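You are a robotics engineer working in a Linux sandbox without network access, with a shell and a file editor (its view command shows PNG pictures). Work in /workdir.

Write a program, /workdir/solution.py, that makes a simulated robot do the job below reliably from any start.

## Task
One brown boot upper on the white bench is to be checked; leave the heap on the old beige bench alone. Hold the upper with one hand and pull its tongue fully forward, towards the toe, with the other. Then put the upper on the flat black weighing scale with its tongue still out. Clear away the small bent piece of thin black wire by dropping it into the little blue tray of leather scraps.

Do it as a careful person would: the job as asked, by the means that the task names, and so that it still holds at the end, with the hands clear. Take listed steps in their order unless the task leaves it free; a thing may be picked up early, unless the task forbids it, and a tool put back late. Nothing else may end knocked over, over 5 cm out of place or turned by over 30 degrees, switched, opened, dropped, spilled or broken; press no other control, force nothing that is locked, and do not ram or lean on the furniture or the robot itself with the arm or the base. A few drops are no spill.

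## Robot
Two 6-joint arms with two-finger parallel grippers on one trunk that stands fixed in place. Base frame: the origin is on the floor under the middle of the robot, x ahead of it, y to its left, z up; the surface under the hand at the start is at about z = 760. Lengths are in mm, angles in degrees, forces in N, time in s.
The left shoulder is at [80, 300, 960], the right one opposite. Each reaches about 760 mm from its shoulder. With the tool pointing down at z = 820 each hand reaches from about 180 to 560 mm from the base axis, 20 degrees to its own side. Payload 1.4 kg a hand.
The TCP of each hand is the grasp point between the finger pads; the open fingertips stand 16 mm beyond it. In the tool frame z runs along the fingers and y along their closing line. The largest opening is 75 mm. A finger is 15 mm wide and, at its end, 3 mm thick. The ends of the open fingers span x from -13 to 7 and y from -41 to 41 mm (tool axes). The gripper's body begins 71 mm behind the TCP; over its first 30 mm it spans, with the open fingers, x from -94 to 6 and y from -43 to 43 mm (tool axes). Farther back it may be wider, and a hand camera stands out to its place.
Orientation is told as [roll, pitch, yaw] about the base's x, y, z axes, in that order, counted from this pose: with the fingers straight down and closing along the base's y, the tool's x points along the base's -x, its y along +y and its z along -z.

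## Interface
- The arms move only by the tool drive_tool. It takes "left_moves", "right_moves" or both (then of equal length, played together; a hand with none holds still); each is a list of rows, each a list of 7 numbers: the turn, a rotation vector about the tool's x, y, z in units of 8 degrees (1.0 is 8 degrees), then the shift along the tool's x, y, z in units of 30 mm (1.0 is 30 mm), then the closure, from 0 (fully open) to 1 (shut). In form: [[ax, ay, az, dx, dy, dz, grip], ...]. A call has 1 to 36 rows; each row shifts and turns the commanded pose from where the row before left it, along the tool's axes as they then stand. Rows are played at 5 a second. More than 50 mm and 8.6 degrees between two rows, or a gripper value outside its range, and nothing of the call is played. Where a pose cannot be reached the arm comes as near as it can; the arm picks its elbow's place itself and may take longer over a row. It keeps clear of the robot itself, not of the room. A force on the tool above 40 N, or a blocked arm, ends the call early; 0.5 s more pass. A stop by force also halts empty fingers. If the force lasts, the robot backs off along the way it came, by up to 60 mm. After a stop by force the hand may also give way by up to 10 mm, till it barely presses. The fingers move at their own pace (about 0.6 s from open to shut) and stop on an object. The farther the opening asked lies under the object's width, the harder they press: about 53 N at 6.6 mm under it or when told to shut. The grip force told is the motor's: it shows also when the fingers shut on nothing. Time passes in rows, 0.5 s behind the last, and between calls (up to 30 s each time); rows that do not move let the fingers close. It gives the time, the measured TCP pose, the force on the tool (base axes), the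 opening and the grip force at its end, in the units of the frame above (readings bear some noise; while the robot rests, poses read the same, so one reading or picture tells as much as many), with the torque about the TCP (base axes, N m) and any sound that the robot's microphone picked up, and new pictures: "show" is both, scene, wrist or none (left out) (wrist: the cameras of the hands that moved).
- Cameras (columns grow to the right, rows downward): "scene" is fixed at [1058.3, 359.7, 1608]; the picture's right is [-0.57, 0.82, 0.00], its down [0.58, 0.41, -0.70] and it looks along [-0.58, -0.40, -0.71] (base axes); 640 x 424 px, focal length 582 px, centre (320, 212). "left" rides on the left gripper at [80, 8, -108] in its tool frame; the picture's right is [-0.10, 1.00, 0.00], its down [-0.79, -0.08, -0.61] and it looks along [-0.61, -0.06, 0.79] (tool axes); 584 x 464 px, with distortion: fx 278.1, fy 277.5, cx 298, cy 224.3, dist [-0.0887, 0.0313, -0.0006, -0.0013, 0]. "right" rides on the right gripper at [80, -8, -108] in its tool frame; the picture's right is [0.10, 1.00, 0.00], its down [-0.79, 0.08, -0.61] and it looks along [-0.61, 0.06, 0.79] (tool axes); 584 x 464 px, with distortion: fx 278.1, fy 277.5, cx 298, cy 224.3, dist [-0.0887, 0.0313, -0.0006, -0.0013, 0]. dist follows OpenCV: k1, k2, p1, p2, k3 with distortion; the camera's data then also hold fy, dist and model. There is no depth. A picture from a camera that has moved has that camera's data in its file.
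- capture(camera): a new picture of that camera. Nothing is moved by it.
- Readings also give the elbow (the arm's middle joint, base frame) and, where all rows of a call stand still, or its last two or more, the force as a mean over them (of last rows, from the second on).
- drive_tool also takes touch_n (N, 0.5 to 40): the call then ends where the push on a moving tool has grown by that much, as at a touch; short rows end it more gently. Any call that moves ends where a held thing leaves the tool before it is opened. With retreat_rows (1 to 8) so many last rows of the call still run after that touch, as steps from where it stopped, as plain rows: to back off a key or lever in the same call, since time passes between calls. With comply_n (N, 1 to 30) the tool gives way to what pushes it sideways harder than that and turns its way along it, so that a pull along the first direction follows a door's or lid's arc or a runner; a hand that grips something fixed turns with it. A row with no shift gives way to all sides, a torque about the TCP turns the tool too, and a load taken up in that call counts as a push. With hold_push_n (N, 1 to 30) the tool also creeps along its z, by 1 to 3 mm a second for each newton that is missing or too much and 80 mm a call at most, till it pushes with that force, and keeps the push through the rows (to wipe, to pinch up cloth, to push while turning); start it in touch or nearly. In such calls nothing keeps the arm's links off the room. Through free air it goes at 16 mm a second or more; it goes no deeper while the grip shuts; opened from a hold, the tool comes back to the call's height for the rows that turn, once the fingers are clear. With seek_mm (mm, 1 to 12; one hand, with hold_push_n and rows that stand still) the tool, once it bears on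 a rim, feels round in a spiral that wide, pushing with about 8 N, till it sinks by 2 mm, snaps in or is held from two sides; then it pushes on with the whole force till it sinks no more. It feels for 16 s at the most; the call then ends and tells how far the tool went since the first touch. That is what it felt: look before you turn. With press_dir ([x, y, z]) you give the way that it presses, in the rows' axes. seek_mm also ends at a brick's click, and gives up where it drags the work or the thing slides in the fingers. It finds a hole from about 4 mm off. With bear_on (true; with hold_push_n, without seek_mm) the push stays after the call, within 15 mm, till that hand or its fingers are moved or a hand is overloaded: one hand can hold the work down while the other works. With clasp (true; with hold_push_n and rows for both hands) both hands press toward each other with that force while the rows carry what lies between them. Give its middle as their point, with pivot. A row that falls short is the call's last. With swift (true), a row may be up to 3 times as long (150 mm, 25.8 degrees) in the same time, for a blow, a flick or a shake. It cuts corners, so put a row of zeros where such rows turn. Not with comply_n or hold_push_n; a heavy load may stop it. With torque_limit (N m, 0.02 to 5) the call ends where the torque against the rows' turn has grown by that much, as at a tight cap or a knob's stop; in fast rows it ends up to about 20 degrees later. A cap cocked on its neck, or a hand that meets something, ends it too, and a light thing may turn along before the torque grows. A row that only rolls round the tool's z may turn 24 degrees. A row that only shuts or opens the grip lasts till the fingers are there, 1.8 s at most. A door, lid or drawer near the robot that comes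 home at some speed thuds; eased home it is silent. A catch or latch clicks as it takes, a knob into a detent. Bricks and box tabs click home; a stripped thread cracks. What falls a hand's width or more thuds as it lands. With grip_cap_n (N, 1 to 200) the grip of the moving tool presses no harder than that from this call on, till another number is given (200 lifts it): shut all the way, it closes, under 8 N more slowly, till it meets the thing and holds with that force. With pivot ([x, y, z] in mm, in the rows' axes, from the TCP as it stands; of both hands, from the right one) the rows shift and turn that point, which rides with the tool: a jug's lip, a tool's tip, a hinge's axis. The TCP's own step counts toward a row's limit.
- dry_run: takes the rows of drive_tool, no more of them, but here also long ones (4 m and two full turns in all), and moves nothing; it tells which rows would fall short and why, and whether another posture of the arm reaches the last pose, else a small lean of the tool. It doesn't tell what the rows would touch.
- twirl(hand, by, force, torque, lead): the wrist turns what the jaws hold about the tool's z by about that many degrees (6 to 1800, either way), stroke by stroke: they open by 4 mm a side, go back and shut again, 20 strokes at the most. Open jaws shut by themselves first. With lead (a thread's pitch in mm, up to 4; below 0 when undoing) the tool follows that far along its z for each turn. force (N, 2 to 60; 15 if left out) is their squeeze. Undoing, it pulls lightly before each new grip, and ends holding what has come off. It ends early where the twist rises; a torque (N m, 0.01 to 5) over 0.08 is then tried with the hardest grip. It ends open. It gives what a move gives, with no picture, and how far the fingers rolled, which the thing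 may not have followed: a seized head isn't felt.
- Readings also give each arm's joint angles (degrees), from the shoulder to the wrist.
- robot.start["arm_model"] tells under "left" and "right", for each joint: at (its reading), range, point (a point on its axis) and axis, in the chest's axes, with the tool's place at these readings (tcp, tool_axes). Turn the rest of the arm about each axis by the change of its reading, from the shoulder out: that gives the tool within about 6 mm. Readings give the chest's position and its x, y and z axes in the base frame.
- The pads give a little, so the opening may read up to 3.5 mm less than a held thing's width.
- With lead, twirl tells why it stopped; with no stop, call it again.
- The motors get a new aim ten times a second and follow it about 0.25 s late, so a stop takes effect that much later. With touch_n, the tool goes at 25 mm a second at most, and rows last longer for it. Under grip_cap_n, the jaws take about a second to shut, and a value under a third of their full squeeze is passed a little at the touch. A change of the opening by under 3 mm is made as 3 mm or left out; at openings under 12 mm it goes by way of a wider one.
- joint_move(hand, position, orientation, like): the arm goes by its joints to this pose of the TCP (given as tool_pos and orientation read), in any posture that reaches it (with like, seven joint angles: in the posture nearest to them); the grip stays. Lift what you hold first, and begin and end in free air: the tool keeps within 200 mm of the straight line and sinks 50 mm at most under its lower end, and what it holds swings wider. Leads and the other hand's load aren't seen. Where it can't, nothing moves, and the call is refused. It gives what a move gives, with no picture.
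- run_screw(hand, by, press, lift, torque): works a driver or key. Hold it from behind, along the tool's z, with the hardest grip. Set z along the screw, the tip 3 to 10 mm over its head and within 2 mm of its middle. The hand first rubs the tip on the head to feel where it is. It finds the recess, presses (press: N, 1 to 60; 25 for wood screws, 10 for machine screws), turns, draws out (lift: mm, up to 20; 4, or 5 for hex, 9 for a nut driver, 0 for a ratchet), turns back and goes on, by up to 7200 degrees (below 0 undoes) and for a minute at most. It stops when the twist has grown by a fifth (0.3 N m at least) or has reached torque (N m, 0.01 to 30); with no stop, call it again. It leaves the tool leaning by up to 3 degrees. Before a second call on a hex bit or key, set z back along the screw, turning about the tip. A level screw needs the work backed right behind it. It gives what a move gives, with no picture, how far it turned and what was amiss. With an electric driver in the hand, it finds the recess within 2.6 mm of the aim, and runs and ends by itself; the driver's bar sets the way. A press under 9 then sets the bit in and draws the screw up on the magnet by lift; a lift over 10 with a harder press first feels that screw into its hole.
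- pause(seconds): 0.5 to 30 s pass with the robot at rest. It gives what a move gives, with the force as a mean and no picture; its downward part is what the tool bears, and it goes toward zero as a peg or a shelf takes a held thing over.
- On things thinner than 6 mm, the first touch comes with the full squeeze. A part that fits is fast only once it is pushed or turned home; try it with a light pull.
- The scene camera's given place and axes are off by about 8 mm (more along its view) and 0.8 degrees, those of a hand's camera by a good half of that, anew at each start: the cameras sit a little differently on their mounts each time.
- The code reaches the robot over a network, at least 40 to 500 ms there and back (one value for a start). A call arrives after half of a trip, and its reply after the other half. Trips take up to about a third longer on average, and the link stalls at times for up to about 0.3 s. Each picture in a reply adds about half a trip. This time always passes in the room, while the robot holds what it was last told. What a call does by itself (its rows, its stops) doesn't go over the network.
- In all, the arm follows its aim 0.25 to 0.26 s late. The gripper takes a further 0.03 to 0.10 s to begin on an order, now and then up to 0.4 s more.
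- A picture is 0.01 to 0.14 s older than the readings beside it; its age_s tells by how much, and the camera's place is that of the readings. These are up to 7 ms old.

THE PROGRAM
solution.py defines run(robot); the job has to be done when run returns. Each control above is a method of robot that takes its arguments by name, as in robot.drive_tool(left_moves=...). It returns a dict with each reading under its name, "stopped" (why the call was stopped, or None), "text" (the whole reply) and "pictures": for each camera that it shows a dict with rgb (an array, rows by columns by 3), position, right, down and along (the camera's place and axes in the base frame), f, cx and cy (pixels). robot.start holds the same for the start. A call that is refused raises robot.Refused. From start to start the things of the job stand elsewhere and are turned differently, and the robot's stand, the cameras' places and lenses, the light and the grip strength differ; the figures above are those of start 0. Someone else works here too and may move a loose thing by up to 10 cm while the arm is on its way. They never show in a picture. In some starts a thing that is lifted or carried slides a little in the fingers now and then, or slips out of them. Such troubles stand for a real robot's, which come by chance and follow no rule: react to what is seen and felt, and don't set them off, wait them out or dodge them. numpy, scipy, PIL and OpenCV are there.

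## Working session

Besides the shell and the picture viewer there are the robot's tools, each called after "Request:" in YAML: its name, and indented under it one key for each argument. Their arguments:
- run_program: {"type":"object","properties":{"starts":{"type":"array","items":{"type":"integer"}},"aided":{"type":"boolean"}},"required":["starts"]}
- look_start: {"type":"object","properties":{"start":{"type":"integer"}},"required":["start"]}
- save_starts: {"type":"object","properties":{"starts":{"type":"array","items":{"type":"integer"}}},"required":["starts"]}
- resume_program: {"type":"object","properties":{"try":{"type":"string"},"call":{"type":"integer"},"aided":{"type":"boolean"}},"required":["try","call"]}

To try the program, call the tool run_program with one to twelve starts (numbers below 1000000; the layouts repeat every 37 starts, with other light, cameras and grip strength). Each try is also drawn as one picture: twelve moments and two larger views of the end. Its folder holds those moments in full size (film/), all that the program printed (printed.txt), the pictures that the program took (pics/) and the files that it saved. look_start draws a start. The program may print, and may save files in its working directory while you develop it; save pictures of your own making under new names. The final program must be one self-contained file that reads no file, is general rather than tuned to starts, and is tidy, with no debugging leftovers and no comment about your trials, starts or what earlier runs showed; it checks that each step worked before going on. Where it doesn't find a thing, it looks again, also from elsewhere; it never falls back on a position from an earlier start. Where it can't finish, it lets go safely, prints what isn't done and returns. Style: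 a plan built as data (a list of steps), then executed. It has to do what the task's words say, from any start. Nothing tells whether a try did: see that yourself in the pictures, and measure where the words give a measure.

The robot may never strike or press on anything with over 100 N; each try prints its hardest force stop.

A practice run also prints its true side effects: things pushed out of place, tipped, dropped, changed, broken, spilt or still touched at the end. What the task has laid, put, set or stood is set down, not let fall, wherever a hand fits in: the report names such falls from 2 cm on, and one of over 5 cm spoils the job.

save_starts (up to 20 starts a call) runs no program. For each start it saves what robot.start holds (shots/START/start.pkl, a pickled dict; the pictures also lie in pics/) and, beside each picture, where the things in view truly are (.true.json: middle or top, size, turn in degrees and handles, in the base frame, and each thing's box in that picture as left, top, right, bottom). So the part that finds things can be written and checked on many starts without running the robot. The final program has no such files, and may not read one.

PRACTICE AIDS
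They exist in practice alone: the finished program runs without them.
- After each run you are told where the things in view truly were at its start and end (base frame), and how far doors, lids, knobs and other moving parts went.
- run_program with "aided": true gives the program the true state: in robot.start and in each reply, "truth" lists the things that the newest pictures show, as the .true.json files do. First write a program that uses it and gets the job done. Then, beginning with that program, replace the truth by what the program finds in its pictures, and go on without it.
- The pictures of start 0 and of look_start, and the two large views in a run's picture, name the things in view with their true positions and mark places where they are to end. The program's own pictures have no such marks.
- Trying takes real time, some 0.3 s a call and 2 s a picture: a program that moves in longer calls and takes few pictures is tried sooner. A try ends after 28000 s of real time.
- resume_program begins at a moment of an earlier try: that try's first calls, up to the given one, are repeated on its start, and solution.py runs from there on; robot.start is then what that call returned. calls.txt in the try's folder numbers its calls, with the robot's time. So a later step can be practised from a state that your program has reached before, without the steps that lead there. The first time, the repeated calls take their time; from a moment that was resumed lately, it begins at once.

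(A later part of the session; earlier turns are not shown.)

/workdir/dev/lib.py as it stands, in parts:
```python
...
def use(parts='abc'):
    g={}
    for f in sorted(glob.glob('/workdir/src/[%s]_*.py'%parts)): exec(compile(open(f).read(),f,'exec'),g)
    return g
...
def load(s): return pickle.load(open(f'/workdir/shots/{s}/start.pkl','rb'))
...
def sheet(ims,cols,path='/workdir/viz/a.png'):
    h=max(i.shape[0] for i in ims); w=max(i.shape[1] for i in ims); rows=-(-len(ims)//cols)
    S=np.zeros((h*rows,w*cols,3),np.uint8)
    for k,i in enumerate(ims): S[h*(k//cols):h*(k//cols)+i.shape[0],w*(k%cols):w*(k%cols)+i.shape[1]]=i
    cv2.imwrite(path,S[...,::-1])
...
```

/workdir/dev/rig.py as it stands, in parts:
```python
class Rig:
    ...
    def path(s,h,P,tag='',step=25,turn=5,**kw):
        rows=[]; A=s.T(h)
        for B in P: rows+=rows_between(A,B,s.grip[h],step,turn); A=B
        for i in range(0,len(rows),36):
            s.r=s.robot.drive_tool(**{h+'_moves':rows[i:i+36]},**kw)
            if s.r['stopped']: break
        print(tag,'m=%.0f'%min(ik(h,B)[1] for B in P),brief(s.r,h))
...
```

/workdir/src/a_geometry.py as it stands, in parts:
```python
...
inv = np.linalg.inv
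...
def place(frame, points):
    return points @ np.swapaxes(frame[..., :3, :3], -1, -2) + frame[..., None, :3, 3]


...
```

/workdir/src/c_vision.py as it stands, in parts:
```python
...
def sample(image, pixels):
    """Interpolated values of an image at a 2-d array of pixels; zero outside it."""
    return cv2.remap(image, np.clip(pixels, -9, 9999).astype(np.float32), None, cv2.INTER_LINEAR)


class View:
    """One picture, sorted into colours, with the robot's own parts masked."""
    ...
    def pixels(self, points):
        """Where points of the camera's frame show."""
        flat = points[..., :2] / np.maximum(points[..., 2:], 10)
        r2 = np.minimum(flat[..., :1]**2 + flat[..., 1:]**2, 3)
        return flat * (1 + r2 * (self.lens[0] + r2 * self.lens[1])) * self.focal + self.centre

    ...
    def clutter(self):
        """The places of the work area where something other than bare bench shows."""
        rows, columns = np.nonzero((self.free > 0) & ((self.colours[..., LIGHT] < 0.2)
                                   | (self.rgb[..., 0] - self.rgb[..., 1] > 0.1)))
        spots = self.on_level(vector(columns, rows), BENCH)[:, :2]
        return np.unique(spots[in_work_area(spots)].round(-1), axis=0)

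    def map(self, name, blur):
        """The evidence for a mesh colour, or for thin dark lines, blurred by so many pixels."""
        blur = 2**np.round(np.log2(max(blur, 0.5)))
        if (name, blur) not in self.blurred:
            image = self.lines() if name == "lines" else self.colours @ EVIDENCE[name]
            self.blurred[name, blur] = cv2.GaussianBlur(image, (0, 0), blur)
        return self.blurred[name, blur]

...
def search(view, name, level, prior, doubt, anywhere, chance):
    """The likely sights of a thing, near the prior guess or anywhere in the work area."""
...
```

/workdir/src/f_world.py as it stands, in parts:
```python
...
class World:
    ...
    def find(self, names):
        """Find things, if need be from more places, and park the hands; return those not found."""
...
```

```bash
cd /workdir; cat runs/024_start116/printed.txt | head -20; grep -n "" runs/024_start116/log.txt | sed -n '1,400p' | cut -c1-220 | tail -110
```

```text
Setback in 'pick up the wire': the wire is not in the fingers.
All steps are done and checked.
57:   c47 t86 n1 r[620 -6 915][-9 -77 26] F[-5 -2 1] w59.8 m27   
58:  f21 boot/right q0.42 [636 -8 -57 0] b[-1.4 1.8 1.0]  T[632 -8 -58 -0] z-1 tilt2 
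59:shut_on tongue right
60:   c49 t94 n3 r[621 -6 914][-9 -77 26] F[-4 -2 2] w13.9 m27 {'grip_cap_n': 20}  
61:   c50 t98 n15 r[655 -60 926][56 -53 -36] F[-5 -0 1] w12.9 m21   
62:   c51 t101 n13 r[679 -97 906][67 -26 -43] F[-4 0 1] w12.9 m14   
63:   c52 t103 n6 r[689 -109 895][70 -15 -44] F[-3 1 2] w13.3 m11   
64:   c53 t105 n4 r[693 -110 893][74 -8 -43] F[-1 2 2] w14.6 m9   
65:   c54 t107 n3 r[692 -113 895][74 -6 -44] F[-3 0 1] w54.7 m9 {'grip_cap_n': 200}  
66:   c55 t108 n1 r[692 -112 894][74 -6 -43] F[-3 0 2] w54.7 m9   
67:   c56 t110 n6 r[641 -159 914][72 -7 -43] F[6 0 -2] w54.7 m22   
68:  f22 boot/right q0.64 [638 -8 -56 75] b[-0.2 1.4 0.1]  T[639 -4 -57 75] z0 tilt1 
69:   c58 t116 n14 r[564 -233 974][51 -6 -41] F[0 1 -3] w54.7 m20   
70:   c59 t120 n16 r[283 -341 1016][-2 -12 0] F[3 -1 1] w54.7 m14   
71:   c60 t121 n1 r[279 -340 1011][-2 -10 0] F[-1 -1 -2] w54.7 m14   
72:  f23 boot/scene q0.80 [636 -21 -59 75] b[3.0 2.2 -0.6] h8 T[639 -4 -57 75] z0 tilt1 
73:weigh_upper
74:  f24 scale/scene q0.80 [400 244 0 -0] b[3.0 0.0 0.0]  T[400 256 769 -90] 
75:  f25 tray/scene q0.61 [502 -173 -176 -0] b[3.0 0.0 0.0]  T[502 -171 777 3] 
76:  f26 wire/scene q0.98 [400 25 87 -1] b[3.0 0.0 0.0]  T[404 31 774 87] 
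77:carry_upper [418 244 -20]
78:   c63 t127 n3 l[622 78 887][7 -59 -60] F[1 -1 -4] w8.2 m17   
79:  f27 boot/scene q0.83 [633 -14 -58 75] b[3.0 1.9 -2.9] h6 T[632 -3 -58 75] z-2 tilt3 
80:   c65 t130 n2 l[618 68 902][10 -58 -62] F[1 1 -6] w8.2 m16   
81:  f28 boot/scene q0.84 [628 -21 -59 75] b[3.0 0.2 -2.7] h21 T[627 -9 -58 75] z7 tilt3 
82:   c67 t132 n1 l[621 64 910][13 -58 -65] F[2 -0 -4] w8.2 m16   
83:   c68 t135 n8 l[585 140 930][14 -59 -57] F[10 -2 -2] w8.2 m31   
84:  f29 boot/scene q0.83 [606 52 -49 75] b[3.0 0.0 -0.1] h49 T[608 63 -49 75] z43 tilt1 
85:   c70 t139 n8 l[534 214 929][13 -59 -46] F[8 1 -2] w8.2 m47   
86:  f30 boot/scene q0.81 [568 133 -39 75] b[3.0 0.6 -0.5] h48 T[570 145 -38 75] z44 tilt1 
87:   c72 t143 n8 l[456 269 930][14 -59 -37] F[6 -1 -2] w7.5 m36   
88:  f31 boot/scene q0.78 [503 191 -28 75] b[3.0 -0.5 1.0] h49 T[507 210 -25 75] z40 tilt2 
89:   c74 t147 n8 l[362 315 926][11 -59 -27] F[5 2 -0] w7.5 m19   
90:  f32 boot/scene q0.79 [419 240 -20 75] b[3.0 1.0 0.5] h44 T[420 264 -17 75] z37 tilt1 
91:   c76 t150 n2 l[358 318 915][11 -58 -26] F[3 1 0] w7.5 m17   
92:   c77 t152 n8 l[363 318 904][13 -59 -28] F[-2 0 2] w7.5 m14 {'hold_push_n': 3}  
93:  f33 boot/scene q0.80 [420 246 -19 75] b[3.0 0.8 0.6] h22 T[421 268 -17 75] z16 tilt1 
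94:release_upper
95:let_go
96:   c79 t155 n3 l[366 318 907][14 -60 -29] F[1 -1 0] w40.5 m14 {'grip_cap_n': 200}  
97:   c80 t158 n8 l[273 336 973][10 -52 -26] F[1 -2 -2] w40.5 m28   
98:   c81 t160 n8 l[278 341 1010][-4 -10 0] F[-4 1 -3] w40.5 m13   
99:   c82 t161 n1 l[278 340 1009][-4 -10 0] F[-2 2 -1] w40.5 m13   
100:  f34 boot/scene q0.79 [418 254 -16 73] b[3.0 0.0 0.0]  T[420 268 -17 75] z18 tilt0 
101:pick_wire
102:   c84 t167 n16 r[352 -41 974][0 -8 99] F[0 1 -0] w54.7 m10   
103:   c85 t168 n1 r[355 -32 974][0 -9 100] F[-4 -4 -2] w54.7 m10   
104:   c86 t169 n3 r[356 -31 974][-0 -9 100] F[-0 -1 -0] w49.6 m10 {'grip_cap_n': 200}  
105:  f35 wire/right q0.97 [399 41 89 -4] b[-0.1 0.9 -0.3]  T[404 31 774 87] 
106:   c88 t174 n9 r[392 25 867][1 -9 102] F[-8 -9 -2] w49.6 m7   
107:  f36 wire/right q0.90 [400 37 89 -2] b[2.1 -0.4 -0.2]  T[404 31 774 87] 
108:   c90 t177 n4 r[398 36 812][-0 -11 102] F[5 5 -0] w49.6 m9   
109:   c91 t178 n1 r[394 32 806][1 -10 102] F[3 3 -1] w49.6 m10   
110:  f37 wire/right q0.85 [400 39 90 -5] b[4.5 -1.7 -2.4]  T[404 31 774 87] 
111:   c93 t182 n2 r[394 39 791][1 -12 102] F[-3 -4 1] w49.6 m10   
112:   c94 t183 n1 r[392 39 783][2 -12 102] F[-4 -2 1] w49.6 m9   
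113:   c95 t184 n1 r[393 39 784][2 -12 102] F[1 1 -2] w49.6 m9   
114:   c96 t185 n1 r[394 39 784][2 -12 102] F[-1 -1 -1] w49.6 m9   
115:   c97 t186 n1 r[393 39 784][2 -12 102] F[-5 -4 -1] w49.6 m9   
116:   c98 t189 n8 r[398 44 778][1 -13 102] F[-1 -0 4] w49.6 m10 {'hold_push_n': 3}  
117:shut_on wire right
118:   c99 t191 n3 r[399 45 778][0 -13 102] F[1 0 4] w3.1 m10 {'grip_cap_n': 200}  
119:   c100 t193 n7 r[394 41 857][2 -12 102] F[-2 -2 -3] w3.1 m4   
120:   c101 t194 n2 r[400 47 881][0 -14 102] F[7 7 1] w3.1 m3   
121:  wire in hand False pic 34 T[390 39 882 105]
122:!! Setback the wire is not in the fingers
123:recover
124:   c103 t197 n3 r[400 46 881][0 -14 102] F[0 -0 -1] w44.9 m3 {'grip_cap_n': 200}  
125:   c104 t200 n12 r[350 -26 992][-0 -13 102] F[4 4 3] w44.9 m9   
126:   c105 t204 n16 r[282 -342 1007][3 -8 0] F[2 2 2] w44.9 m12   
127:   c106 t205 n1 r[279 -342 1005][2 -7 -1] F[4 -3 4] w44.9 m13   
128:  f38 boot/scene q0.78 [418 254 -16 73] b[3.0 0.0 0.0]  T[420 268 -17 75] z18 tilt0 
129:  f39 tray/scene q0.58 [502 -173 4 -0] b[3.0 0.0 0.0]  T[502 -171 777 3] 
130:  f40 wire/scene q1.00 [375 -59 -95 -4] b[3.0 0.0 0.0]  T[376 -50 771 -93] 
131:pick_wire
132:   c108 t214 n16 r[385 -107 973][2 -21 89] F[-1 -2 1] w44.9 m19   
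133:   c109 t216 n1 r[386 -105 968][3 -21 89] F[-7 -3 -4] w44.9 m18   
134:   c110 t218 n3 r[386 -106 968][3 -21 89] F[0 -0 0] w49.6 m18 {'grip_cap_n': 200}  
135:  f41 wire/right q0.97 [380 -58 -93 -5] b[1.5 -1.8 -1.4]  T[376 -50 771 -93] 
136:   c112 t222 n8 r[395 -95 864][2 -22 91] F[-2 -2 2] w49.6 m29   
137:  f42 wire/right q0.94 [374 -54 -93 -5] b[3.4 -2.5 -0.4]  T[376 -50 771 -93] 
138:   c114 t226 n5 r[388 -72 807][0 -23 92] F[1 1 3] w49.6 m34   
139:  f43 wire/right q0.87 [374 -51 -93 -3] b[2.1 -2.1 0.1]  T[376 -50 771 -93] 
140:   c116 t229 n2 r[383 -59 789][-0 -22 91] F[1 -0 3] w49.6 m35   
141:   c117 t232 n8 r[382 -58 776][-0 -22 91] F[-0 -2 6] w49.6 m36 {'hold_push_n': 3}  
142:   c118 t234 n8 r[382 -58 776][-0 -22 91] F[-0 -2 7] w49.6 m36 {'hold_push_n': 3}  
143:shut_on wire right
144:   c119 t236 n3 r[383 -57 776][-0 -23 91] F[-1 -1 6] w2.4 m36 {'grip_cap_n': 200}  
145:   c120 t238 n7 r[379 -59 858][1 -22 91] F[2 -2 -4] w2.4 m30   
146:   c121 t239 n2 r[383 -57 878][-0 -22 91] F[1 0 -2] w2.4 m28   
147:  wire in hand True pic 39 T[378 -46 873 -108]
148:drop_wire
149:  f44 tray/scene q0.61 [502 -173 4 -0] b[3.0 0.0 0.0]  T[502 -171 777 3] 
150:   c124 t245 n16 r[435 -189 910][2 -36 15] F[3 2 -0] w2.4 m46   
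151:   c125 t246 n1 r[436 -193 908][2 -36 15] F[5 2 1] w2.4 m47   
152:  f45 tray/right q0.81 [511 -173 5 -0] b[2.4 -0.1 -1.1]  T[502 -171 777 3] 
153:   c127 t249 n4 r[474 -185 879][1 -30 15] F[-8 -3 -1] w2.4 m35   
154:  f46 tray/right q0.83 [509 -171 5 -0] b[2.1 0.5 -1.6]  T[502 -171 777 3] 
155:   c129 t252 n4 r[491 -177 839][-0 -28 16] F[-0 -1 2] w2.4 m32   
156:  f47 tray/right q0.77 [507 -169 5 -0] b[1.7 1.0 -1.1]  T[502 -171 777 3] 
157:   c131 t254 n2 r[502 -171 818][-1 -28 16] F[-3 -2 1] w2.4 m31   
158:  wire in hand True pic 44 T[513 -165 816 177]
159:   c133 t256 n3 r[503 -170 819][-1 -29 16] F[-2 -2 2] w35.4 m31 {'grip_cap_n': 200}  
160:   c134 t259 n9 r[438 -191 902][-1 -33 16] F[4 2 1] w35.4 m44   
161:   c135 t261 n3 r[437 -192 901][-1 -33 16] F[3 2 0] w0.0 m44 {'grip_cap_n': 200}  
162:   c136 t263 n9 r[377 -210 988][-1 -33 16] F[-1 0 -3] w0.0 m42   
163:   c137 t266 n8 r[281 -339 1013][-1 -10 0] F[4 0 3] w0.0 m13   
164:   c138 t267 n1 r[279 -340 1010][-1 -9 0] F[1 0 2] w0.0 m13   
165:  f48 wire/scene q0.53 NO [796 308 168 -4] b[3.0 0.0 -0.0]  T[512 -162 777 175] 
166:  f49 wire/right q0.53 NO [670 -105 -166 -1] b[-5.7 2.1 -1.6]  T[512 -162 777 175] 
```

```bash
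cd /workdir; ls runs/024_start116/pics/*.png | sed -n '34,40p'; python - <<'E'
import glob,cv2,os,numpy as np
p=sorted(glob.glob('/workdir/runs/024_start116/pics/*.png')); p=[x for x in p if not os.path.basename(x).startswith('000')]
print(len(p))
print([os.path.basename(x) for x in p if 'right' in x])
E
```

```text
runs/024_start116/pics/102_right.png
runs/024_start116/pics/105_right.png
runs/024_start116/pics/108_right.png
runs/024_start116/pics/120_right.png
runs/024_start116/pics/126_scene.png
runs/024_start116/pics/131_right.png
runs/024_start116/pics/133_right.png
46
['051_right.png', '054_right.png', '057_right.png', '070_right.png', '102_right.png', '105_right.png', '108_right.png', '120_right.png', '131_right.png', '133_right.png', '135_right.png', '143_right.png', '147_right.png', '149_right.png', '151_right.png', '154_right.png', '162_right.png']
```

```bash
cd /workdir; python - <<'E'
import glob,cv2,os,numpy as np
p=sorted(glob.glob('/workdir/runs/024_start116/pics/*.png')); p=[x for x in p if not os.path.basename(x).startswith('000')]
print(p[33],p[38],p[43])
cv2.imwrite('viz/a.png',np.hstack([cv2.resize(cv2.imread(p[k])[60:360,150:450],None,fx=2,fy=2) for k in (33,38,43)]))
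E
```

```text
/workdir/runs/024_start116/pics/120_right.png /workdir/runs/024_start116/pics/143_right.png /workdir/runs/024_start116/pics/154_right.png
```

View /workdir/viz/a.png

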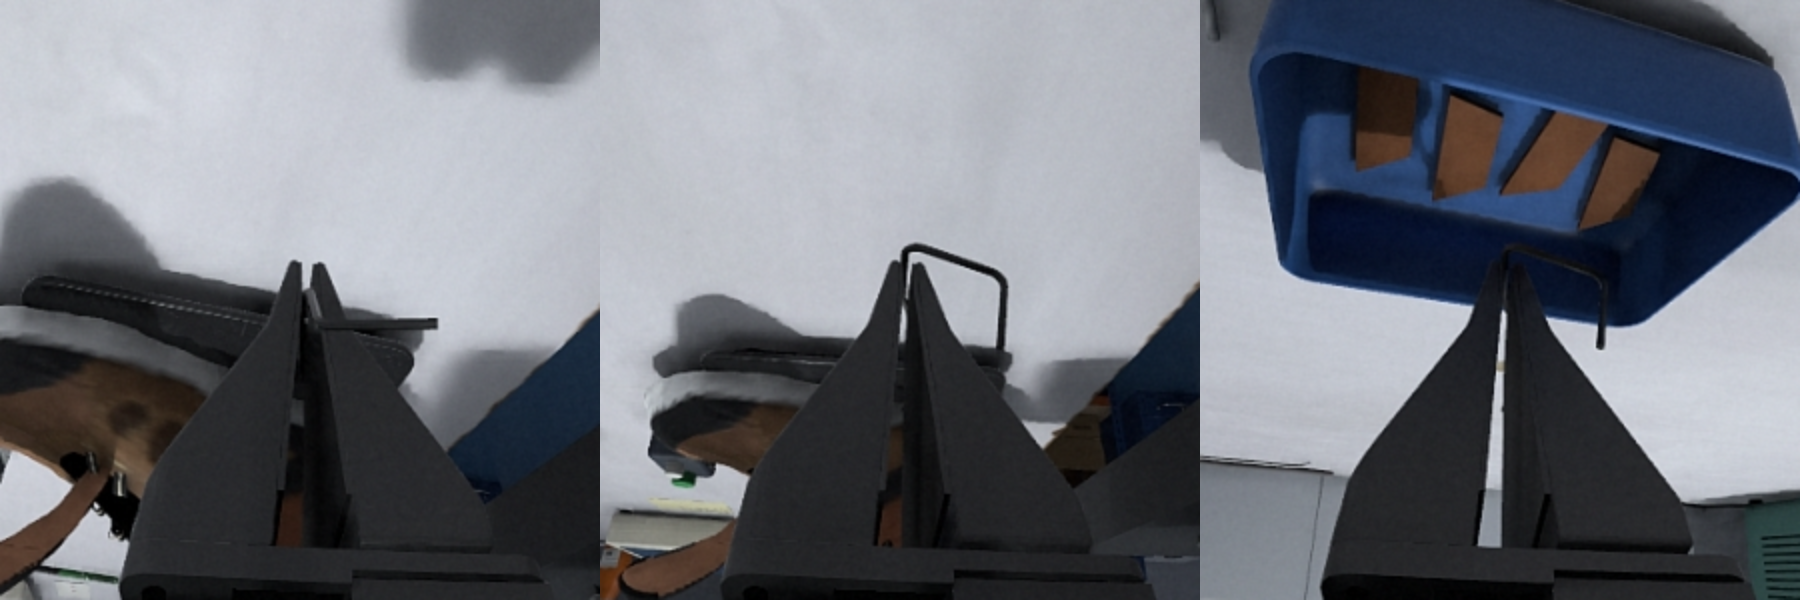

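```bash
cd /workdir; python - <<'E'
import glob,re
rows=[]
for d in sorted(glob.glob('runs/0[12]*')):
    try: L=open(d+'/log.txt').read().split('\n')
    except: continue
    w=None
    for l in L:
        m=re.search(r' r\[.* w([-0-9.]+) ',l)
        if m: w=float(m.group(1))
        if 'wire in hand' in l:
            rows.append((w,l.split()[3],l[l.find('T['):],d[5:]))
rows.sort()
print(len(rows)); 
for r in rows[:14]+rows[-4:]: print(r)
E
grep -n "" runs/024_start124/log.txt | cut -c1-200 | head -120
```

```text
49
(2.3, 'True', 'T[691 -226 822 -180]', '022_start33')
(2.4, 'True', 'T[378 -46 873 -108]', '024_start116')
(2.4, 'True', 'T[513 -165 816 177]', '024_start116')
(2.5, 'True', 'T[412 -194 872 85]', '023_start129')
(2.5, 'True', 'T[690 -176 810 10]', '023_start129')
(2.6, 'True', 'T[396 -189 872 -84]', '022_start33')
(2.6, 'True', 'T[405 -164 872 -51]', '023_start123')
(2.6, 'True', 'T[414 -160 873 -52]', '022_start12')
(2.6, 'True', 'T[496 -158 874 30]', '024_start142')
(2.6, 'True', 'T[549 -202 811 12]', '022_start12')
(2.6, 'True', 'T[554 -202 813 12]', '023_start123')
(2.6, 'True', 'T[813 -289 852 -7]', '024_start142')
(2.7, 'True', 'T[475 -210 871 -97]', '024_start111')
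(2.7, 'True', 'T[510 -193 875 27]', '024_start135')
(3.6, 'True', 'T[472 -154 875 -135]', '023_start131')
(3.6, 'True', 'T[635 -224 875 123]', '022_start3')
(3.6, 'True', 'T[702 -237 817 170]', '023_start131')
(3.6, 'True', 'T[783 -272 845 154]', '022_start3')
1:survey
2:  f0 boot/scene q0.80 [545 -88 -179 -0] b[2.9 -0.0 0.0]  T[543 -102 -177 -0] z0 tilt0 
3:  f1 scale/scene q0.78 [536 175 -0 -0] b[2.9 -0.0 0.0]  T[531 160 769 -90] 
4:  f2 tray/scene q0.78 [757 -307 -10 -0] b[2.9 -0.0 0.0]  T[759 -318 777 171] 
5:  f3 wire/scene q0.98 [638 -243 -121 1] b[2.9 -0.0 -0.0]  T[634 -252 774 -121] 
6:   c2 t6 n8 r[281 -340 1011][-0 -10 0] F[3 0 3] w75.1 m14   
7:   c3 t7 n1 r[280 -340 1010][-0 -10 0] F[4 1 1] w75.1 m14   
8:   c4 t10 n8 l[281 339 1011][0 -9 0] F[3 0 3] w75.1 m13   
9:   c5 t11 n1 l[280 341 1010][0 -10 -0] F[2 -1 1] w75.1 m14   
10:  f4 scale/scene q0.79 [536 174 -0 -0] b[2.9 -0.0 -0.0]  T[531 160 769 -90] 
11:  f5 tray/scene q0.78 [757 -307 -10 -0] b[2.9 -0.0 -0.0]  T[759 -318 777 171] 
12:  f6 wire/scene q0.98 [638 -243 -122 2] b[2.9 -0.0 -0.0]  T[634 -252 774 -121] 
13:fetch_upper
14:tow_upper right [52 -0 81] z[-0.74 0.00 -0.67] [470 -110 -171 0]
15:   c8 t20 n14 r[411 -90 980][1 -48 1] F[1 0 3] w75.1 m41   
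16:   c9 t21 n1 r[411 -90 973][0 -48 1] F[2 2 2] w75.1 m41   
17:   c10 t22 n3 r[411 -90 973][0 -48 1] F[-0 0 1] w0.0 m41 {'grip_cap_n': 200}  
18:  f7 boot/right q0.65 [546 -109 -178 -0] b[10.7 -0.7 -0.9]  T[543 -102 -177 -0] z0 tilt0 [-1 5 -2]
19:  f8 boot/scene q0.81 [545 -88 -179 -0] b[2.9 -0.0 -0.0]  T[543 -102 -177 -0] z0 tilt0 
20:   c13 t27 n7 r[438 -112 882][1 -48 0] F[-1 -0 2] w0.0 m51   
21:  f9 boot/right q0.69 [547 -109 -178 1] b[9.1 -0.9 -1.2]  T[543 -102 -177 -0] z0 tilt0 [-1 5 -2]
22:   c15 t30 n4 r[475 -113 841][1 -46 2] F[-4 -1 2] w0.0 m47   
23:   c16 t31 n1 r[482 -110 846][2 -47 1] F[-3 -1 0] w0.0 m46   
24:  f10 boot/right q0.59 [546 -106 -179 2] b[7.9 0.1 -0.4]  T[543 -102 -177 -0] z0 tilt0 [-1 5 -2]
25:   c18 t33 n1 r[494 -106 838][0 -47 1] F[-6 -3 2] w0.0 m43   
26:   c19 t35 n8 r[497 -106 838][0 -48 1] F[-3 -1 4] w0.0 m43 {'hold_push_n': 3}  
27:   c20 t43 n35 r[406 -137 858][-0 -47 9] F[-0 0 -3] w0.0 m38   
28:   c21 t46 n10 r[328 -150 967][-1 -47 9] F[1 -2 -3] w0.0 m41   
29:   c22 t48 n8 r[280 -339 1006][-0 -10 -0] F[-2 2 -1] w0.0 m15   
30:   c23 t49 n1 r[280 -340 1004][-0 -10 -0] F[-0 1 0] w0.0 m15   
31:  f11 boot/scene q0.83 [461 -94 -140 4] b[2.9 -0.0 -0.0]  T[457 -86 -140 2] z0 tilt0 
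32:fetch_upper
33:take_upper right [-79 -29 115] z[-0.51 -0.04 -0.86]
34:   c25 t55 n16 r[462 -63 967][7 -30 31] F[-8 -5 -3] w0.0 m16   
35:   c26 t56 n1 r[463 -61 965][7 -30 31] F[-7 -4 -3] w0.0 m16   
36:   c27 t58 n3 r[463 -61 965][7 -30 31] F[-4 -2 -1] w40.0 m16 {'grip_cap_n': 200}  
37:  f12 boot/right q0.62 [456 -87 -141 4] b[8.3 0.1 -1.8]  T[457 -86 -140 2] z0 tilt0 [-1 5 -2]
38:  f13 boot/scene q0.85 [462 -94 -140 3] b[2.9 -0.0 -0.0]  T[457 -86 -140 2] z0 tilt0 
39:   c30 t61 n3 r[470 -41 933][8 -29 30] F[-5 -3 -0] w40.0 m16   
40:  f14 boot/right q0.60 [455 -88 -142 3] b[6.1 -0.4 -2.3]  T[457 -86 -140 2] z0 tilt0 
41:   c32 t64 n5 r[499 -16 868][8 -28 29] F[-9 -6 0] w40.0 m13   
42:  f15 boot/right q0.48 [456 -85 -141 6] b[5.1 -0.2 -1.8]  T[457 -86 -140 2] z0 tilt0 
43:shut_on boot right
44:   c34 t67 n3 r[499 -12 870][10 -29 28] F[-1 -1 1] w10.7 m13 {'grip_cap_n': 200}  
45:  f16 boot/scene q0.82 [460 -87 -137 6] b[2.9 1.8 3.5] h0 T[465 -89 -135 2] z-1 tilt3 
46:carry_upper [460 -140 -90]
47:   c36 t70 n3 r[496 -16 884][9 -27 28] F[3 2 -3] w10.7 m11   
48:  f17 boot/scene q0.83 [457 -91 -136 6] b[2.9 2.5 1.6] h14 T[461 -92 -135 2] z10 tilt4 
49:   c38 t72 n2 r[507 -15 908][12 -28 27] F[-11 -4 -4] w10.7 m8   
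50:  f18 boot/scene q0.83 [466 -89 -136 6] b[2.9 1.3 0.9] h37 T[471 -89 -135 2] z36 tilt2 
51:   c40 t76 n12 r[490 -23 901][14 -28 54] F[-5 -1 -2] w10.4 m5   
52:  f19 boot/scene q0.79 [494 -106 -107 6] b[2.9 -0.5 1.7] h31 T[497 -103 -106 2] z29 tilt0 
53:   c42 t80 n8 r[472 -36 900][16 -28 72] F[0 0 -2] w10.4 m1   
54:  f20 boot/scene q0.83 [506 -111 -87 6] b[2.9 1.1 -0.0] h30 T[505 -108 -87 2] z25 tilt1 
55:   c44 t82 n4 r[445 -52 891][17 -27 74] F[12 5 -2] w10.4 m7   
56:  f21 boot/scene q0.83 [485 -125 -84 6] b[2.9 1.0 -1.0] h20 T[482 -123 -84 2] z13 tilt2 
57:   c46 t86 n4 r[427 -62 902][17 -29 69] F[8 3 -1] w10.4 m15   
58:  f22 boot/scene q0.82 [460 -137 -89 6] b[2.9 -0.8 -0.2] h32 T[458 -135 -89 2] z24 tilt2 
59:   c48 t88 n2 r[429 -63 889][16 -29 68] F[3 1 1] w10.4 m16   
60:   c49 t90 n8 r[430 -64 875][15 -30 68] F[3 1 3] w10.4 m18 {'hold_push_n': 3}  
61:   c50 t92 n8 r[431 -63 874][15 -30 67] F[4 3 4] w10.4 m19 {'hold_push_n': 3}  
62:  f23 boot/scene q0.85 [462 -138 -90 6] b[2.9 -0.3 0.7] h3 T[461 -136 -91 2] z-2 tilt1 
63:let_go
64:   c52 t95 n3 r[433 -63 873][15 -30 68] F[0 0 2] w40.3 m19 {'grip_cap_n': 200}  
65:   c53 t98 n9 r[435 -124 955][15 -28 67] F[5 3 -2] w40.3 m11   
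66:   c54 t102 n16 r[283 -340 1007][1 -9 1] F[3 -0 2] w40.3 m14   
67:   c55 t102 n1 r[279 -341 1005][0 -8 -0] F[3 -2 2] w40.3 m14   
68:  f24 boot/scene q0.74 [461 -136 -90 6] b[2.9 -0.0 -0.0]  T[461 -135 -91 3] z0 tilt0 
69:hold_upper
70:take_upper left [-72 32 115] z[0.84 0.13 -0.52]
71:   c57 t108 n16 l[480 31 982][9 -51 -93] F[-4 2 -1] w75.1 m18   
72:   c58 t109 n1 l[482 28 978][10 -52 -94] F[-1 1 0] w75.1 m18   
73:   c59 t111 n3 l[482 27 977][10 -52 -94] F[-2 2 1] w40.0 m18 {'grip_cap_n': 200}  
74:  f25 boot/left q0.62 [463 -128 -93 5] b[17.5 0.3 0.3]  T[461 -135 -91 3] z0 tilt0 [3 -1 -6]
75:  f26 boot/scene q0.74 [461 -136 -90 6] b[2.9 -0.0 -0.0]  T[461 -135 -91 3] z0 tilt0 
76:   c62 t116 n6 l[492 5 895][12 -58 -98] F[-3 2 1] w40.0 m25   
77:  f27 boot/left q0.55 [464 -137 -93 -0] b[14.1 -1.5 -0.6]  T[461 -135 -91 3] z0 tilt0 
78:   c64 t120 n6 l[494 -66 860][9 -57 -96] F[-9 5 1] w40.0 m19   
79:   c65 t120 n1 l[503 -69 863][11 -57 -97] F[-3 2 1] w40.0 m17   
80:   c66 t121 n1 l[502 -68 862][11 -57 -97] F[0 -0 1] w40.0 m17   
81:   c67 t122 n1 l[499 -66 858][9 -56 -95] F[2 -0 1] w40.0 m18   
82:   c68 t123 n1 l[499 -66 858][9 -56 -96] F[-1 1 -1] w40.0 m18   
83:  f28 boot/left q0.47 [465 -139 -93 2] b[11.2 -2.3 -0.8]  T[461 -135 -91 3] z0 tilt0 
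84:shut_on boot left
85:   c70 t128 n3 l[500 -66 858][10 -56 -96] F[2 -0 -1] w9.9 m18 {'grip_cap_n': 200}  
86:  f29 boot/scene q0.76 [449 -124 -97 2] b[2.9 -0.9 -0.7] h-6 T[453 -132 -96 3] z0 tilt1 
87:pull_tongue
88:   c72 t132 n12 r[344 -82 971][1 -50 -23] F[3 3 2] w40.3 m37   
89:   c73 t133 n1 r[344 -80 970][2 -50 -24] F[1 -2 0] w40.3 m37   
90:   c74 t135 n3 r[344 -80 970][2 -50 -23] F[-1 -1 2] w60.3 m37 {'grip_cap_n': 200}  
91:  f30 boot/right q0.79 [459 -140 -98 3] b[1.7 -0.1 -2.4]  T[453 -132 -96 3] z0 tilt1 
92:   c76 t138 n4 r[382 -110 945][4 -59 -26] F[0 -0 -2] w60.3 m35   
93:  f31 boot/right q0.70 [460 -140 -98 3] b[3.3 -0.6 -2.2]  T[453 -132 -96 3] z0 tilt1 
94:   c78 t142 n6 r[448 -136 919][7 -60 -29] F[-2 -0 3] w60.3 m40   
95:   c79 t142 n1 r[446 -135 910][5 -59 -28] F[-0 1 2] w60.3 m41   
96:  f32 boot/right q0.50 [461 -138 -98 3] b[6.5 -1.0 -2.2]  T[453 -132 -96 3] z0 tilt1 
97:shut_on tongue right
98:   c81 t150 n3 r[446 -133 909][5 -59 -26] F[1 -1 0] w15.9 m41 {'grip_cap_n': 20}  
99:   c82 t153 n15 r[439 -192 914][45 -40 -59] F[4 3 -2] w14.8 m32   
100:   c83 t157 n13 r[428 -234 898][61 -17 -68] F[-1 2 -2] w14.2 m19   
101:   c84 t159 n7 r[431 -247 888][69 -5 -70] F[-0 2 4] w15.7 m16   
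102:   c85 t161 n3 r[430 -252 885][74 0 -68] F[1 6 4] w17.1 m16   
103:   c86 t163 n3 r[432 -263 885][73 1 -71] F[-1 1 4] w55.1 m16 {'grip_cap_n': 200}  
104:   c87 t164 n1 r[429 -256 878][72 2 -70] F[2 -2 -6] w55.1 m16   
105:   c88 t165 n1 r[429 -251 888][73 1 -68] F[0 -0 -4] w55.1 m16   
106:   c89 t167 n7 r[365 -278 921][75 0 -68] F[4 1 -4] w55.1 m5   
107:  f33 boot/right q0.50 [457 -137 -98 75] b[7.4 -1.6 -2.5]  T[450 -137 -97 75] z-1 tilt1 
108:   c91 t173 n14 r[277 -310 967][50 1 -67] F[0 2 -3] w55.1 m28   
109:   c92 t177 n16 r[280 -340 1003][2 -8 -1] F[-3 -1 -3] w55.1 m13   
110:   c93 t178 n1 r[280 -340 1002][2 -7 -0] F[-2 1 -3] w55.1 m13   
111:  f34 boot/scene q0.81 [446 -127 -97 75] b[2.9 -0.5 -0.2] h-5 T[450 -136 -97 75] z-1 tilt1 
112:weigh_upper
113:  f35 scale/scene q0.75 [532 168 -1 -0] b[2.9 -0.0 -0.0]  T[531 160 769 -90] 
114:  f36 tray/scene q0.78 [754 -313 -10 -0] b[2.9 -0.0 -0.0]  T[759 -318 777 171] 
115:  f37 wire/scene q0.98 [635 -250 -122 2] b[2.9 -0.0 -0.0]  T[634 -252 774 -121] 
116:carry_upper [550 168 -21]
117:   c96 t183 n3 l[492 -63 865][6 -54 -93] F[-1 0 -4] w9.6 m17   
118:  f38 boot/scene q0.80 [441 -123 -97 75] b[2.9 -2.2 -1.0] h6 T[441 -129 -97 75] z-2 tilt5 
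119:   c98 t186 n2 l[497 -64 886][8 -56 -94] F[-1 -1 -4] w9.6 m16   
120:  f39 boot/scene q0.79 [446 -125 -97 75] b[2.9 -1.1 -0.6] h28 T[446 -132 -96 75] z24 tilt3 
```

```bash
cd /workdir; python - <<'E'
import pickle,json
F=pickle.load(open('runs/024_start124/fits.pkl','rb'))
print([k for k in F[0]['truth']])
last=None
for i,f in enumerate(F):
    for n,t in f['truth'].items():
        if 'stick' in n or 'strip' in n:
            v=(t['centre'],t['yaw'],t.get('size'))
            if v!=last: print(i,f['name'],f['cam'],n,v); last=v
print(F[0]['truth'])
E
ls runs/024_start124/film
```

```text
['boot upper', 'boot tongue', 'kitchen scale pan', 'bent wire tie', 'scrap tray', 'strip of arrow stickers', 'kitchen scale tare button', 'long white string', 'kitchen scale', 'zero key', 'count key']
00_0s.png
01_13s.png
02_48s.png
03_64s.png
04_83s.png
05_101s.png
06_128s.png
07_163s.png
08_190s.png
09_209s.png
10_268s.png
11_286s.pngTraceback (most recent call last):
  File "<stdin>", line 8, in <module>
KeyError: 'yaw'
```

View /workdir/runs/024_start124/fit_029.jpg

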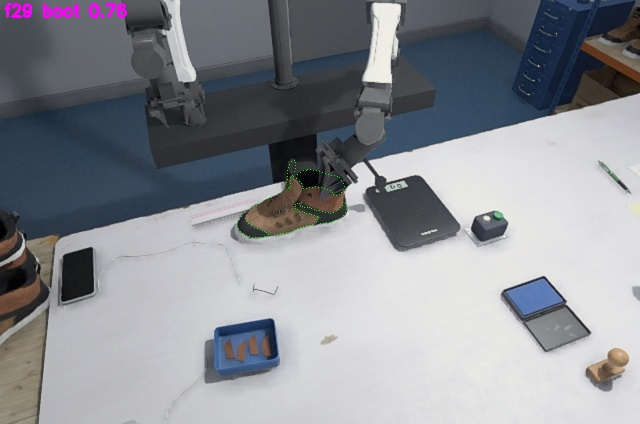

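```bash
cd /workdir; python - <<'E'
import pickle,json
for r in ('024_start124','023_start113'):
    F=pickle.load(open(f'runs/{r}/fits.pkl','rb'))
    last=None
    for i,f in enumerate(F):
        for n,t in f['truth'].items():
            if 'stick' in n:
                v={k:t[k] for k in t if k not in('box','name')}
                if v!=last: print(r,i,f['name'],f['cam'],v, f['truth']['boot upper']['centre'],f['truth']['boot upper']['yaw']); last=v
E
```

```text
024_start124 0 boot scene {'centre': [363.0, -295.0, 764.0], 'corners': [[391.0, -210.0, 771.0], [348.0, -206.0, 760.0], [332.0, -380.0, 760.0], [375.0, -384.0, 771.0]], 'top_z': 771.0, 'own_corners': [[348.0, -206.0, 760.0], [332.0, -380.0, 760.0], [375.0, -384.0, 771.0], [391.0, -210.0, 771.0]], 'lies_open': 0.89} [543.0, -102.0, 827.0] -177.0
024_start124 16 boot scene {'centre': [364.0, -297.0, 764.0], 'corners': [[396.0, -213.0, 771.0], [353.0, -207.0, 760.0], [329.0, -380.0, 760.0], [372.0, -386.0, 771.0]], 'top_z': 771.0, 'own_corners': [[353.0, -207.0, 760.0], [329.0, -380.0, 760.0], [372.0, -386.0, 771.0], [396.0, -213.0, 771.0]], 'lies_open': 0.9} [465.0, -89.0, 830.0] -135.0
024_start124 29 boot scene {'centre': [364.0, -288.0, 764.0], 'corners': [[387.0, -374.0, 771.0], [381.0, -199.0, 771.0], [338.0, -201.0, 760.0], [343.0, -376.0, 760.0]], 'top_z': 771.0, 'own_corners': [[338.0, -201.0, 760.0], [343.0, -376.0, 760.0], [387.0, -374.0, 771.0], [381.0, -199.0, 771.0]], 'lies_open': 0.9} [453.0, -132.0, 828.0] -96.0
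024_start124 33 boot right {'centre': [364.0, -288.0, 764.0], 'corners': [[387.0, -374.0, 771.0], [381.0, -199.0, 771.0], [338.0, -201.0, 760.0], [344.0, -376.0, 760.0]], 'top_z': 771.0, 'own_corners': [[338.0, -201.0, 760.0], [344.0, -376.0, 760.0], [387.0, -374.0, 771.0], [381.0, -199.0, 771.0]], 'lies_open': 0.9} [450.0, -137.0, 828.0] -97.0
024_start124 38 boot scene {'centre': [361.0, -288.0, 764.0], 'corners': [[389.0, -373.0, 771.0], [373.0, -199.0, 771.0], [330.0, -202.0, 760.0], [346.0, -377.0, 760.0]], 'top_z': 771.0, 'own_corners': [[330.0, -202.0, 760.0], [346.0, -377.0, 760.0], [389.0, -373.0, 771.0], [373.0, -199.0, 771.0]], 'lies_open': 0.89} [441.0, -129.0, 833.0] -97.0
024_start124 39 boot scene {'centre': [361.0, -287.0, 764.0], 'corners': [[389.0, -372.0, 771.0], [373.0, -198.0, 771.0], [330.0, -202.0, 760.0], [346.0, -377.0, 760.0]], 'top_z': 771.0, 'own_corners': [[330.0, -202.0, 760.0], [346.0, -377.0, 760.0], [389.0, -372.0, 771.0], [373.0, -198.0, 771.0]], 'lies_open': 0.89} [446.0, -132.0, 855.0] -96.0
023_start113 0 boot scene {'centre': [363.0, -245.0, 764.0], 'corners': [[391.0, -159.0, 771.0], [348.0, -156.0, 760.0], [332.0, -330.0, 760.0], [375.0, -334.0, 771.0]], 'top_z': 771.0, 'own_corners': [[348.0, -156.0, 760.0], [332.0, -330.0, 760.0], [375.0, -334.0, 771.0], [391.0, -159.0, 771.0]], 'lies_open': 0.89} [571.0, 49.0, 827.0] -2.0
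023_start113 15 boot scene {'centre': [362.0, -245.0, 766.0], 'corners': [[386.0, -158.0, 766.0], [342.0, -157.0, 771.0], [336.0, -332.0, 764.0], [381.0, -333.0, 769.0]], 'top_z': 773.0, 'own_corners': [[342.0, -157.0, 771.0], [336.0, -332.0, 764.0], [381.0, -333.0, 769.0], [386.0, -158.0, 766.0]], 'lies_open': 0.9} [448.0, -210.0, 833.0] -70.0
023_start113 16 boot scene {'centre': [361.0, -246.0, 764.0], 'corners': [[384.0, -159.0, 771.0], [340.0, -158.0, 760.0], [335.0, -332.0, 760.0], [379.0, -334.0, 771.0]], 'top_z': 771.0, 'own_corners': [[340.0, -158.0, 760.0], [335.0, -332.0, 760.0], [379.0, -334.0, 771.0], [384.0, -159.0, 771.0]], 'lies_open': 0.88} [447.0, -208.0, 842.0] -70.0
023_start113 22 boot right {'centre': [356.0, -254.0, 764.0], 'corners': [[381.0, -341.0, 771.0], [370.0, -166.0, 771.0], [328.0, -168.0, 760.0], [338.0, -343.0, 760.0]], 'top_z': 771.0, 'own_corners': [[328.0, -168.0, 760.0], [338.0, -343.0, 760.0], [381.0, -341.0, 771.0], [370.0, -166.0, 771.0]], 'lies_open': 0.89} [456.0, -183.0, 830.0] -46.0
023_start113 23 boot scene {'centre': [356.0, -254.0, 764.0], 'corners': [[381.0, -341.0, 771.0], [371.0, -166.0, 771.0], [328.0, -168.0, 760.0], [338.0, -343.0, 760.0]], 'top_z': 771.0, 'own_corners': [[328.0, -168.0, 760.0], [338.0, -343.0, 760.0], [381.0, -341.0, 771.0], [371.0, -166.0, 771.0]], 'lies_open': 0.89} [471.0, -170.0, 830.0] -43.0
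```

```bash
cd /workdir/dev; cat p1.py; cat p3.py | head -40; python - <<'E'
import json
for s in range(37):
    T=json.load(open(f'/workdir/shots/{s}/pics/000_scene.true.json'))['things']
    print(s,[(t['name'][:12],[round(v) for v in t.get('centre',t.get('top',[0,0]))[:2]]) for t in T if t['name'] in('strip of arrow stickers','boot upper') and t['centre'][1]>-450], end=' ')
    if s%2: print()
E
```

```text
from lib import *
globals().update(use('abcd'))
def obst(T,skip=()):
    o=[]
    for n,(l,w,h) in dict(scale=(220,170,18),tray=(90,120,35),wire=(60,35,27)).items():
        if n not in skip: o.append(Obstacle(place(planar(*T[n]),box(np.linspace(-l/2,l/2,l//10),np.linspace(-w/2,w/2,w//10),(0,))),h,dict(scale=0,tray=2,wire=1)[n]))
    o.append(Obstacle(place(planar(*T['scale']),box((-94,-86,-78),(-63,-55,-47),(0,))),18,2))
    return o
f=lambda B:f'({B[0,3]:.0f},{B[1,3]:.0f},{yaw_of(B):.0f})'
def gname(g): z=g.tool[:3,2]; return f"{g.hand[0]}{'+' if g.tool[1,3]>0 else '-'}{np.degrees(np.arctan2(z[0],-z[2])):.0f}"
flat=lambda B: planar(B[0,3],B[1,3],yaw_of(B))
def plan(s,shift=(0,0),rest=True):
    t0=time.time(); T=start_truth(s); B=planar(*T['boot']); O=obst(T); st=load(s); v=View(st['pictures']['scene'],'scene',st)
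    for o in O: v=v.without(np.r_[o.points+[10,10,0],o.points-[10,10,0],o.points+[0,0,o.height]])
    cl=v.without(place(B,np.concatenate([m.quads[::5,0] for m in SHAPES['boot'][0].meshes])*1.15)).clutter(); P=np.concatenate([o.points for o in O])
    cl=cl[[clearance(c[None],B)>25 for c in cl]]
    B=shifted(B,[*shift,0]); msg=f'{s} {f(B)}'
    if clearance(P,B)<0: return None
    sc=None
    for k in range(4):
        h=cheapest(HOLDS,lambda g:grip_cost(g,B))
        if h: break
        if sc is None: sc=turning_costs(O,cl)
        a=best_turn(TURNS,B,sc,O); b=best_tow(HOOKS,B,sc,O,cl); m=min(filter(None,(a,b)),key=lambda m:m.cost,default=None)
        if m is None: msg+=' STUCK'; break
        E=flat(m.path[-1])
        if m is a: msg+=f" turn {gname(m.grip)} c{grip_cost(m.grip,B):.1f} up{m.path[:,2,3].max()-760:.0f} {f(E)} c{grip_cost(m.grip,E):.1f} room{clearance(P,E):.0f}/{clearance(cl,E):.0f}"
        else: msg+=f" tow {m.grip.hand[0]}{[g is m.grip for g in HOOKS].index(True)//2} c{grip_cost(m.grip,B):.1f} {f(E)} room{clearance(P,m.path).min():.0f}/{clearance(cl,m.path[2:]).min():.0f}"
        B=E
    else: msg+=' LOOP'
    if h:
        msg+=f' hold {gname(h)} c{grip_cost(h,B):.1f}'
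        if working_cost(B)>1.5:
            m=best_move(HOLDS[:1],[0],B,crowding(SPOTS,O,cl)+working_cost(SPOTS),O)
            if m is None: msg+=' NOWORK'
            else: B=flat(m.path[-1]); msg+=f' work {f(B)} room{clearance(P,B):.0f}'
        msg+=f' w{working_cost(B):.1f}'
        E=planar(T['scale'][0]+18,T['scale'][1],-20,778); p0=carry_path(h,B,E,O,DETOURS[:1]); p=carry_path(h,B,E,O+[Obstacle(cl,0,1)],DETOURS); msg+=f" btn{(clearance(O[-1].points,p0)<0).sum()}>{(clearance(O[-1].points,p)<0).sum()} cl{clearance(cl,p0).min():.0f}>{clearance(cl,p).min():.0f} via{f(p[7])} up{p[:,2,3].max()-760:.0f} m{ease('left',p@h.tool).min():.0f} c{grip_cost(h,E):.1f}"
    global LAST; LAST=(p if h else None,cl,O)
    if not rest: return msg
    W=planar(*T['wire']); g=best_wire_grip(W,np.array([0,6,0.]),obst(T,('wire',)),np.zeros(6))
    if g is None: msg+=' NOWIRE'
    else: t=W@g.tool; msg+=f" | wire t{np.degrees(np.arccos(-t[2,2])):.0f} m{ease('right',t):.0f}"
    t=best_drop(planar(*T['tray']),obst(T,('wire',)),np.zeros(6)); t=t and planar(*T['tray'])@t.tool
    msg+=' NODROP' if t is None else f" drop t{np.degrees(np.arccos(-t[2,2])):.0f} h{place(t,FINGERTIP[None])[0,2]-760:.0f} sh{norm(place(t,PINCH_POINT[None])[0,:2]-T['tray'][:2]):.0f} m{ease('right',t):.0f}"
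    return msg+f' {time.time()-t0:.0f}s'
if __name__=='__main__':
    for s in (map(int,sys.argv[1:]) if sys.argv[1:] else range(37)): print(plan(s))
import p1
from p1 import *
ims=[]
for s in map(int,sys.argv[1:]):
    plan(s,rest=False); p,cl,O=p1.LAST; st=load(s); v=View(st['pictures']['scene'],'scene',st)
    yy,xx=np.meshgrid(np.arange(480,-360,-2.),np.arange(950,200,-2.)); P=np.stack([xx,yy,0*xx+760],-1)
    im=sample(st['pictures']['scene']['rgb'],v.pixels(place(inv(v.frame),P.reshape(-1,3))).reshape(*xx.shape,2)).copy()
    px=lambda p:(int((480-p[1])/2),int((950-p[0])/2))
    for c in cl: cv2.circle(im,px(c),1,(255,0,0),-1)
    ring=table(BOOT_RINGS)[:24]*[1.04,1.1,0]
    for k in (0,3,6,9,12,16): cv2.polylines(im,[np.array([px(q) for q in place(p[k],ring)])],True,(0,255,0) if k<16 else (255,255,0))
    cv2.putText(im,str(s),(380,360),0,.7,(255,255,0),2); ims.append(im)
sheet(ims,4)
0 [('boot upper', [667, -35]), ('strip of arr', [263, -245])] 1 [('boot upper', [498, 23]), ('strip of arr', [263, -195])] 
2 [('boot upper', [571, 49]), ('strip of arr', [363, -245])] 3 [('boot upper', [724, -94]), ('strip of arr', [313, -295])] 
4 [('boot upper', [516, 48]), ('strip of arr', [363, -195])] 5 [('boot upper', [596, 17]), ('strip of arr', [263, -245])] 
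6 [('boot upper', [494, 79]), ('strip of arr', [313, -245])] 7 [('boot upper', [664, 33]), ('strip of arr', [213, -245])] 
8 [('boot upper', [568, -128]), ('strip of arr', [263, -295])] 9 [('boot upper', [467, 34]), ('strip of arr', [313, -245])] 
10 [('boot upper', [471, 41]), ('strip of arr', [263, -245])] 11 [('boot upper', [688, 9]), ('strip of arr', [263, -245])] 
12 [('boot upper', [494, 14]), ('strip of arr', [263, -245])] 13 [('boot upper', [543, -102]), ('strip of arr', [363, -295])] 
14 [('boot upper', [661, -80]), ('strip of arr', [263, -295])] 15 [('boot upper', [582, 103]), ('strip of arr', [313, -195])] 
16 [('boot upper', [591, 8]), ('strip of arr', [263, -245])] 17 [('boot upper', [681, -22]), ('strip of arr', [213, -245])] 
18 [('boot upper', [541, -18]), ('strip of arr', [313, -295])] 19 [('boot upper', [499, 21]), ('strip of arr', [313, -195])] 
20 [('boot upper', [583, -26]), ('strip of arr', [313, -245])] 21 [('boot upper', [610, 13]), ('strip of arr', [363, -245])] 
22 [('boot upper', [524, 5]), ('strip of arr', [263, -245])] 23 [('boot upper', [662, -72]), ('strip of arr', [363, -245])] 
24 [('boot upper', [493, -25]), ('strip of arr', [213, -245])] 25 [('boot upper', [557, -56]), ('strip of arr', [213, -245])] 
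26 [('boot upper', [459, 10]), ('strip of arr', [313, -245])] 27 [('boot upper', [579, 27]), ('strip of arr', [263, -195])] 
28 [('boot upper', [447, 38]), ('strip of arr', [313, -195])] 29 [('boot upper', [662, -55]), ('strip of arr', [313, -295])] 
30 [('boot upper', [594, -4]), ('strip of arr', [263, -245])] 31 [('boot upper', [504, 20]), ('strip of arr', [313, -245])] 
32 [('boot upper', [481, -34]), ('strip of arr', [213, -245])] 33 [('boot upper', [599, -33]), ('strip of arr', [313, -245])] 
34 [('boot upper', [568, -9]), ('strip of arr', [263, -245])] 35 [('boot upper', [562, 21]), ('strip of arr', [263, -245])] 
36 [('boot upper', [462, -70]), ('strip of arr', [313, -295])] 
```

```bash
cd /workdir/dev; export OMP_NUM_THREADS=1 OPENBLAS_NUM_THREADS=1; cat > t_cl.py <<'E'
from lib import *
globals().update(use('abcd'))
ims=[]
for s in map(int,sys.argv[1:]):
    st=load(s); v=View(st['pictures']['scene'],'scene',st); cl=v.clutter()
    yy,xx=np.meshgrid(np.arange(100,-440,-1.2),np.arange(620,180,-1.2)); P=np.stack([xx,yy,0*xx+760],-1)
    im=sample(st['pictures']['scene']['rgb'],v.pixels(place(inv(v.frame),P.reshape(-1,3))).reshape(*xx.shape,2)).copy()
    px=lambda p:(int((100-p[1])/1.2),int((620-p[0])/1.2))
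    for c in cl: cv2.circle(im,px(c),1,(255,0,0),-1)
    for t in json.load(open(f'/workdir/shots/{s}/pics/000_scene.true.json'))['things']:
        if 'stick' in t['name']: cv2.polylines(im,[np.array([px(q) for q in t['corners']])],True,(0,200,0))
    cv2.putText(im,str(s),(10,30),0,.7,(255,255,0),2); ims.append(im)
sheet(ims,4)
E
python t_cl.py 2 4 13 21 23 15 19 28
```

```text
(no output)
```

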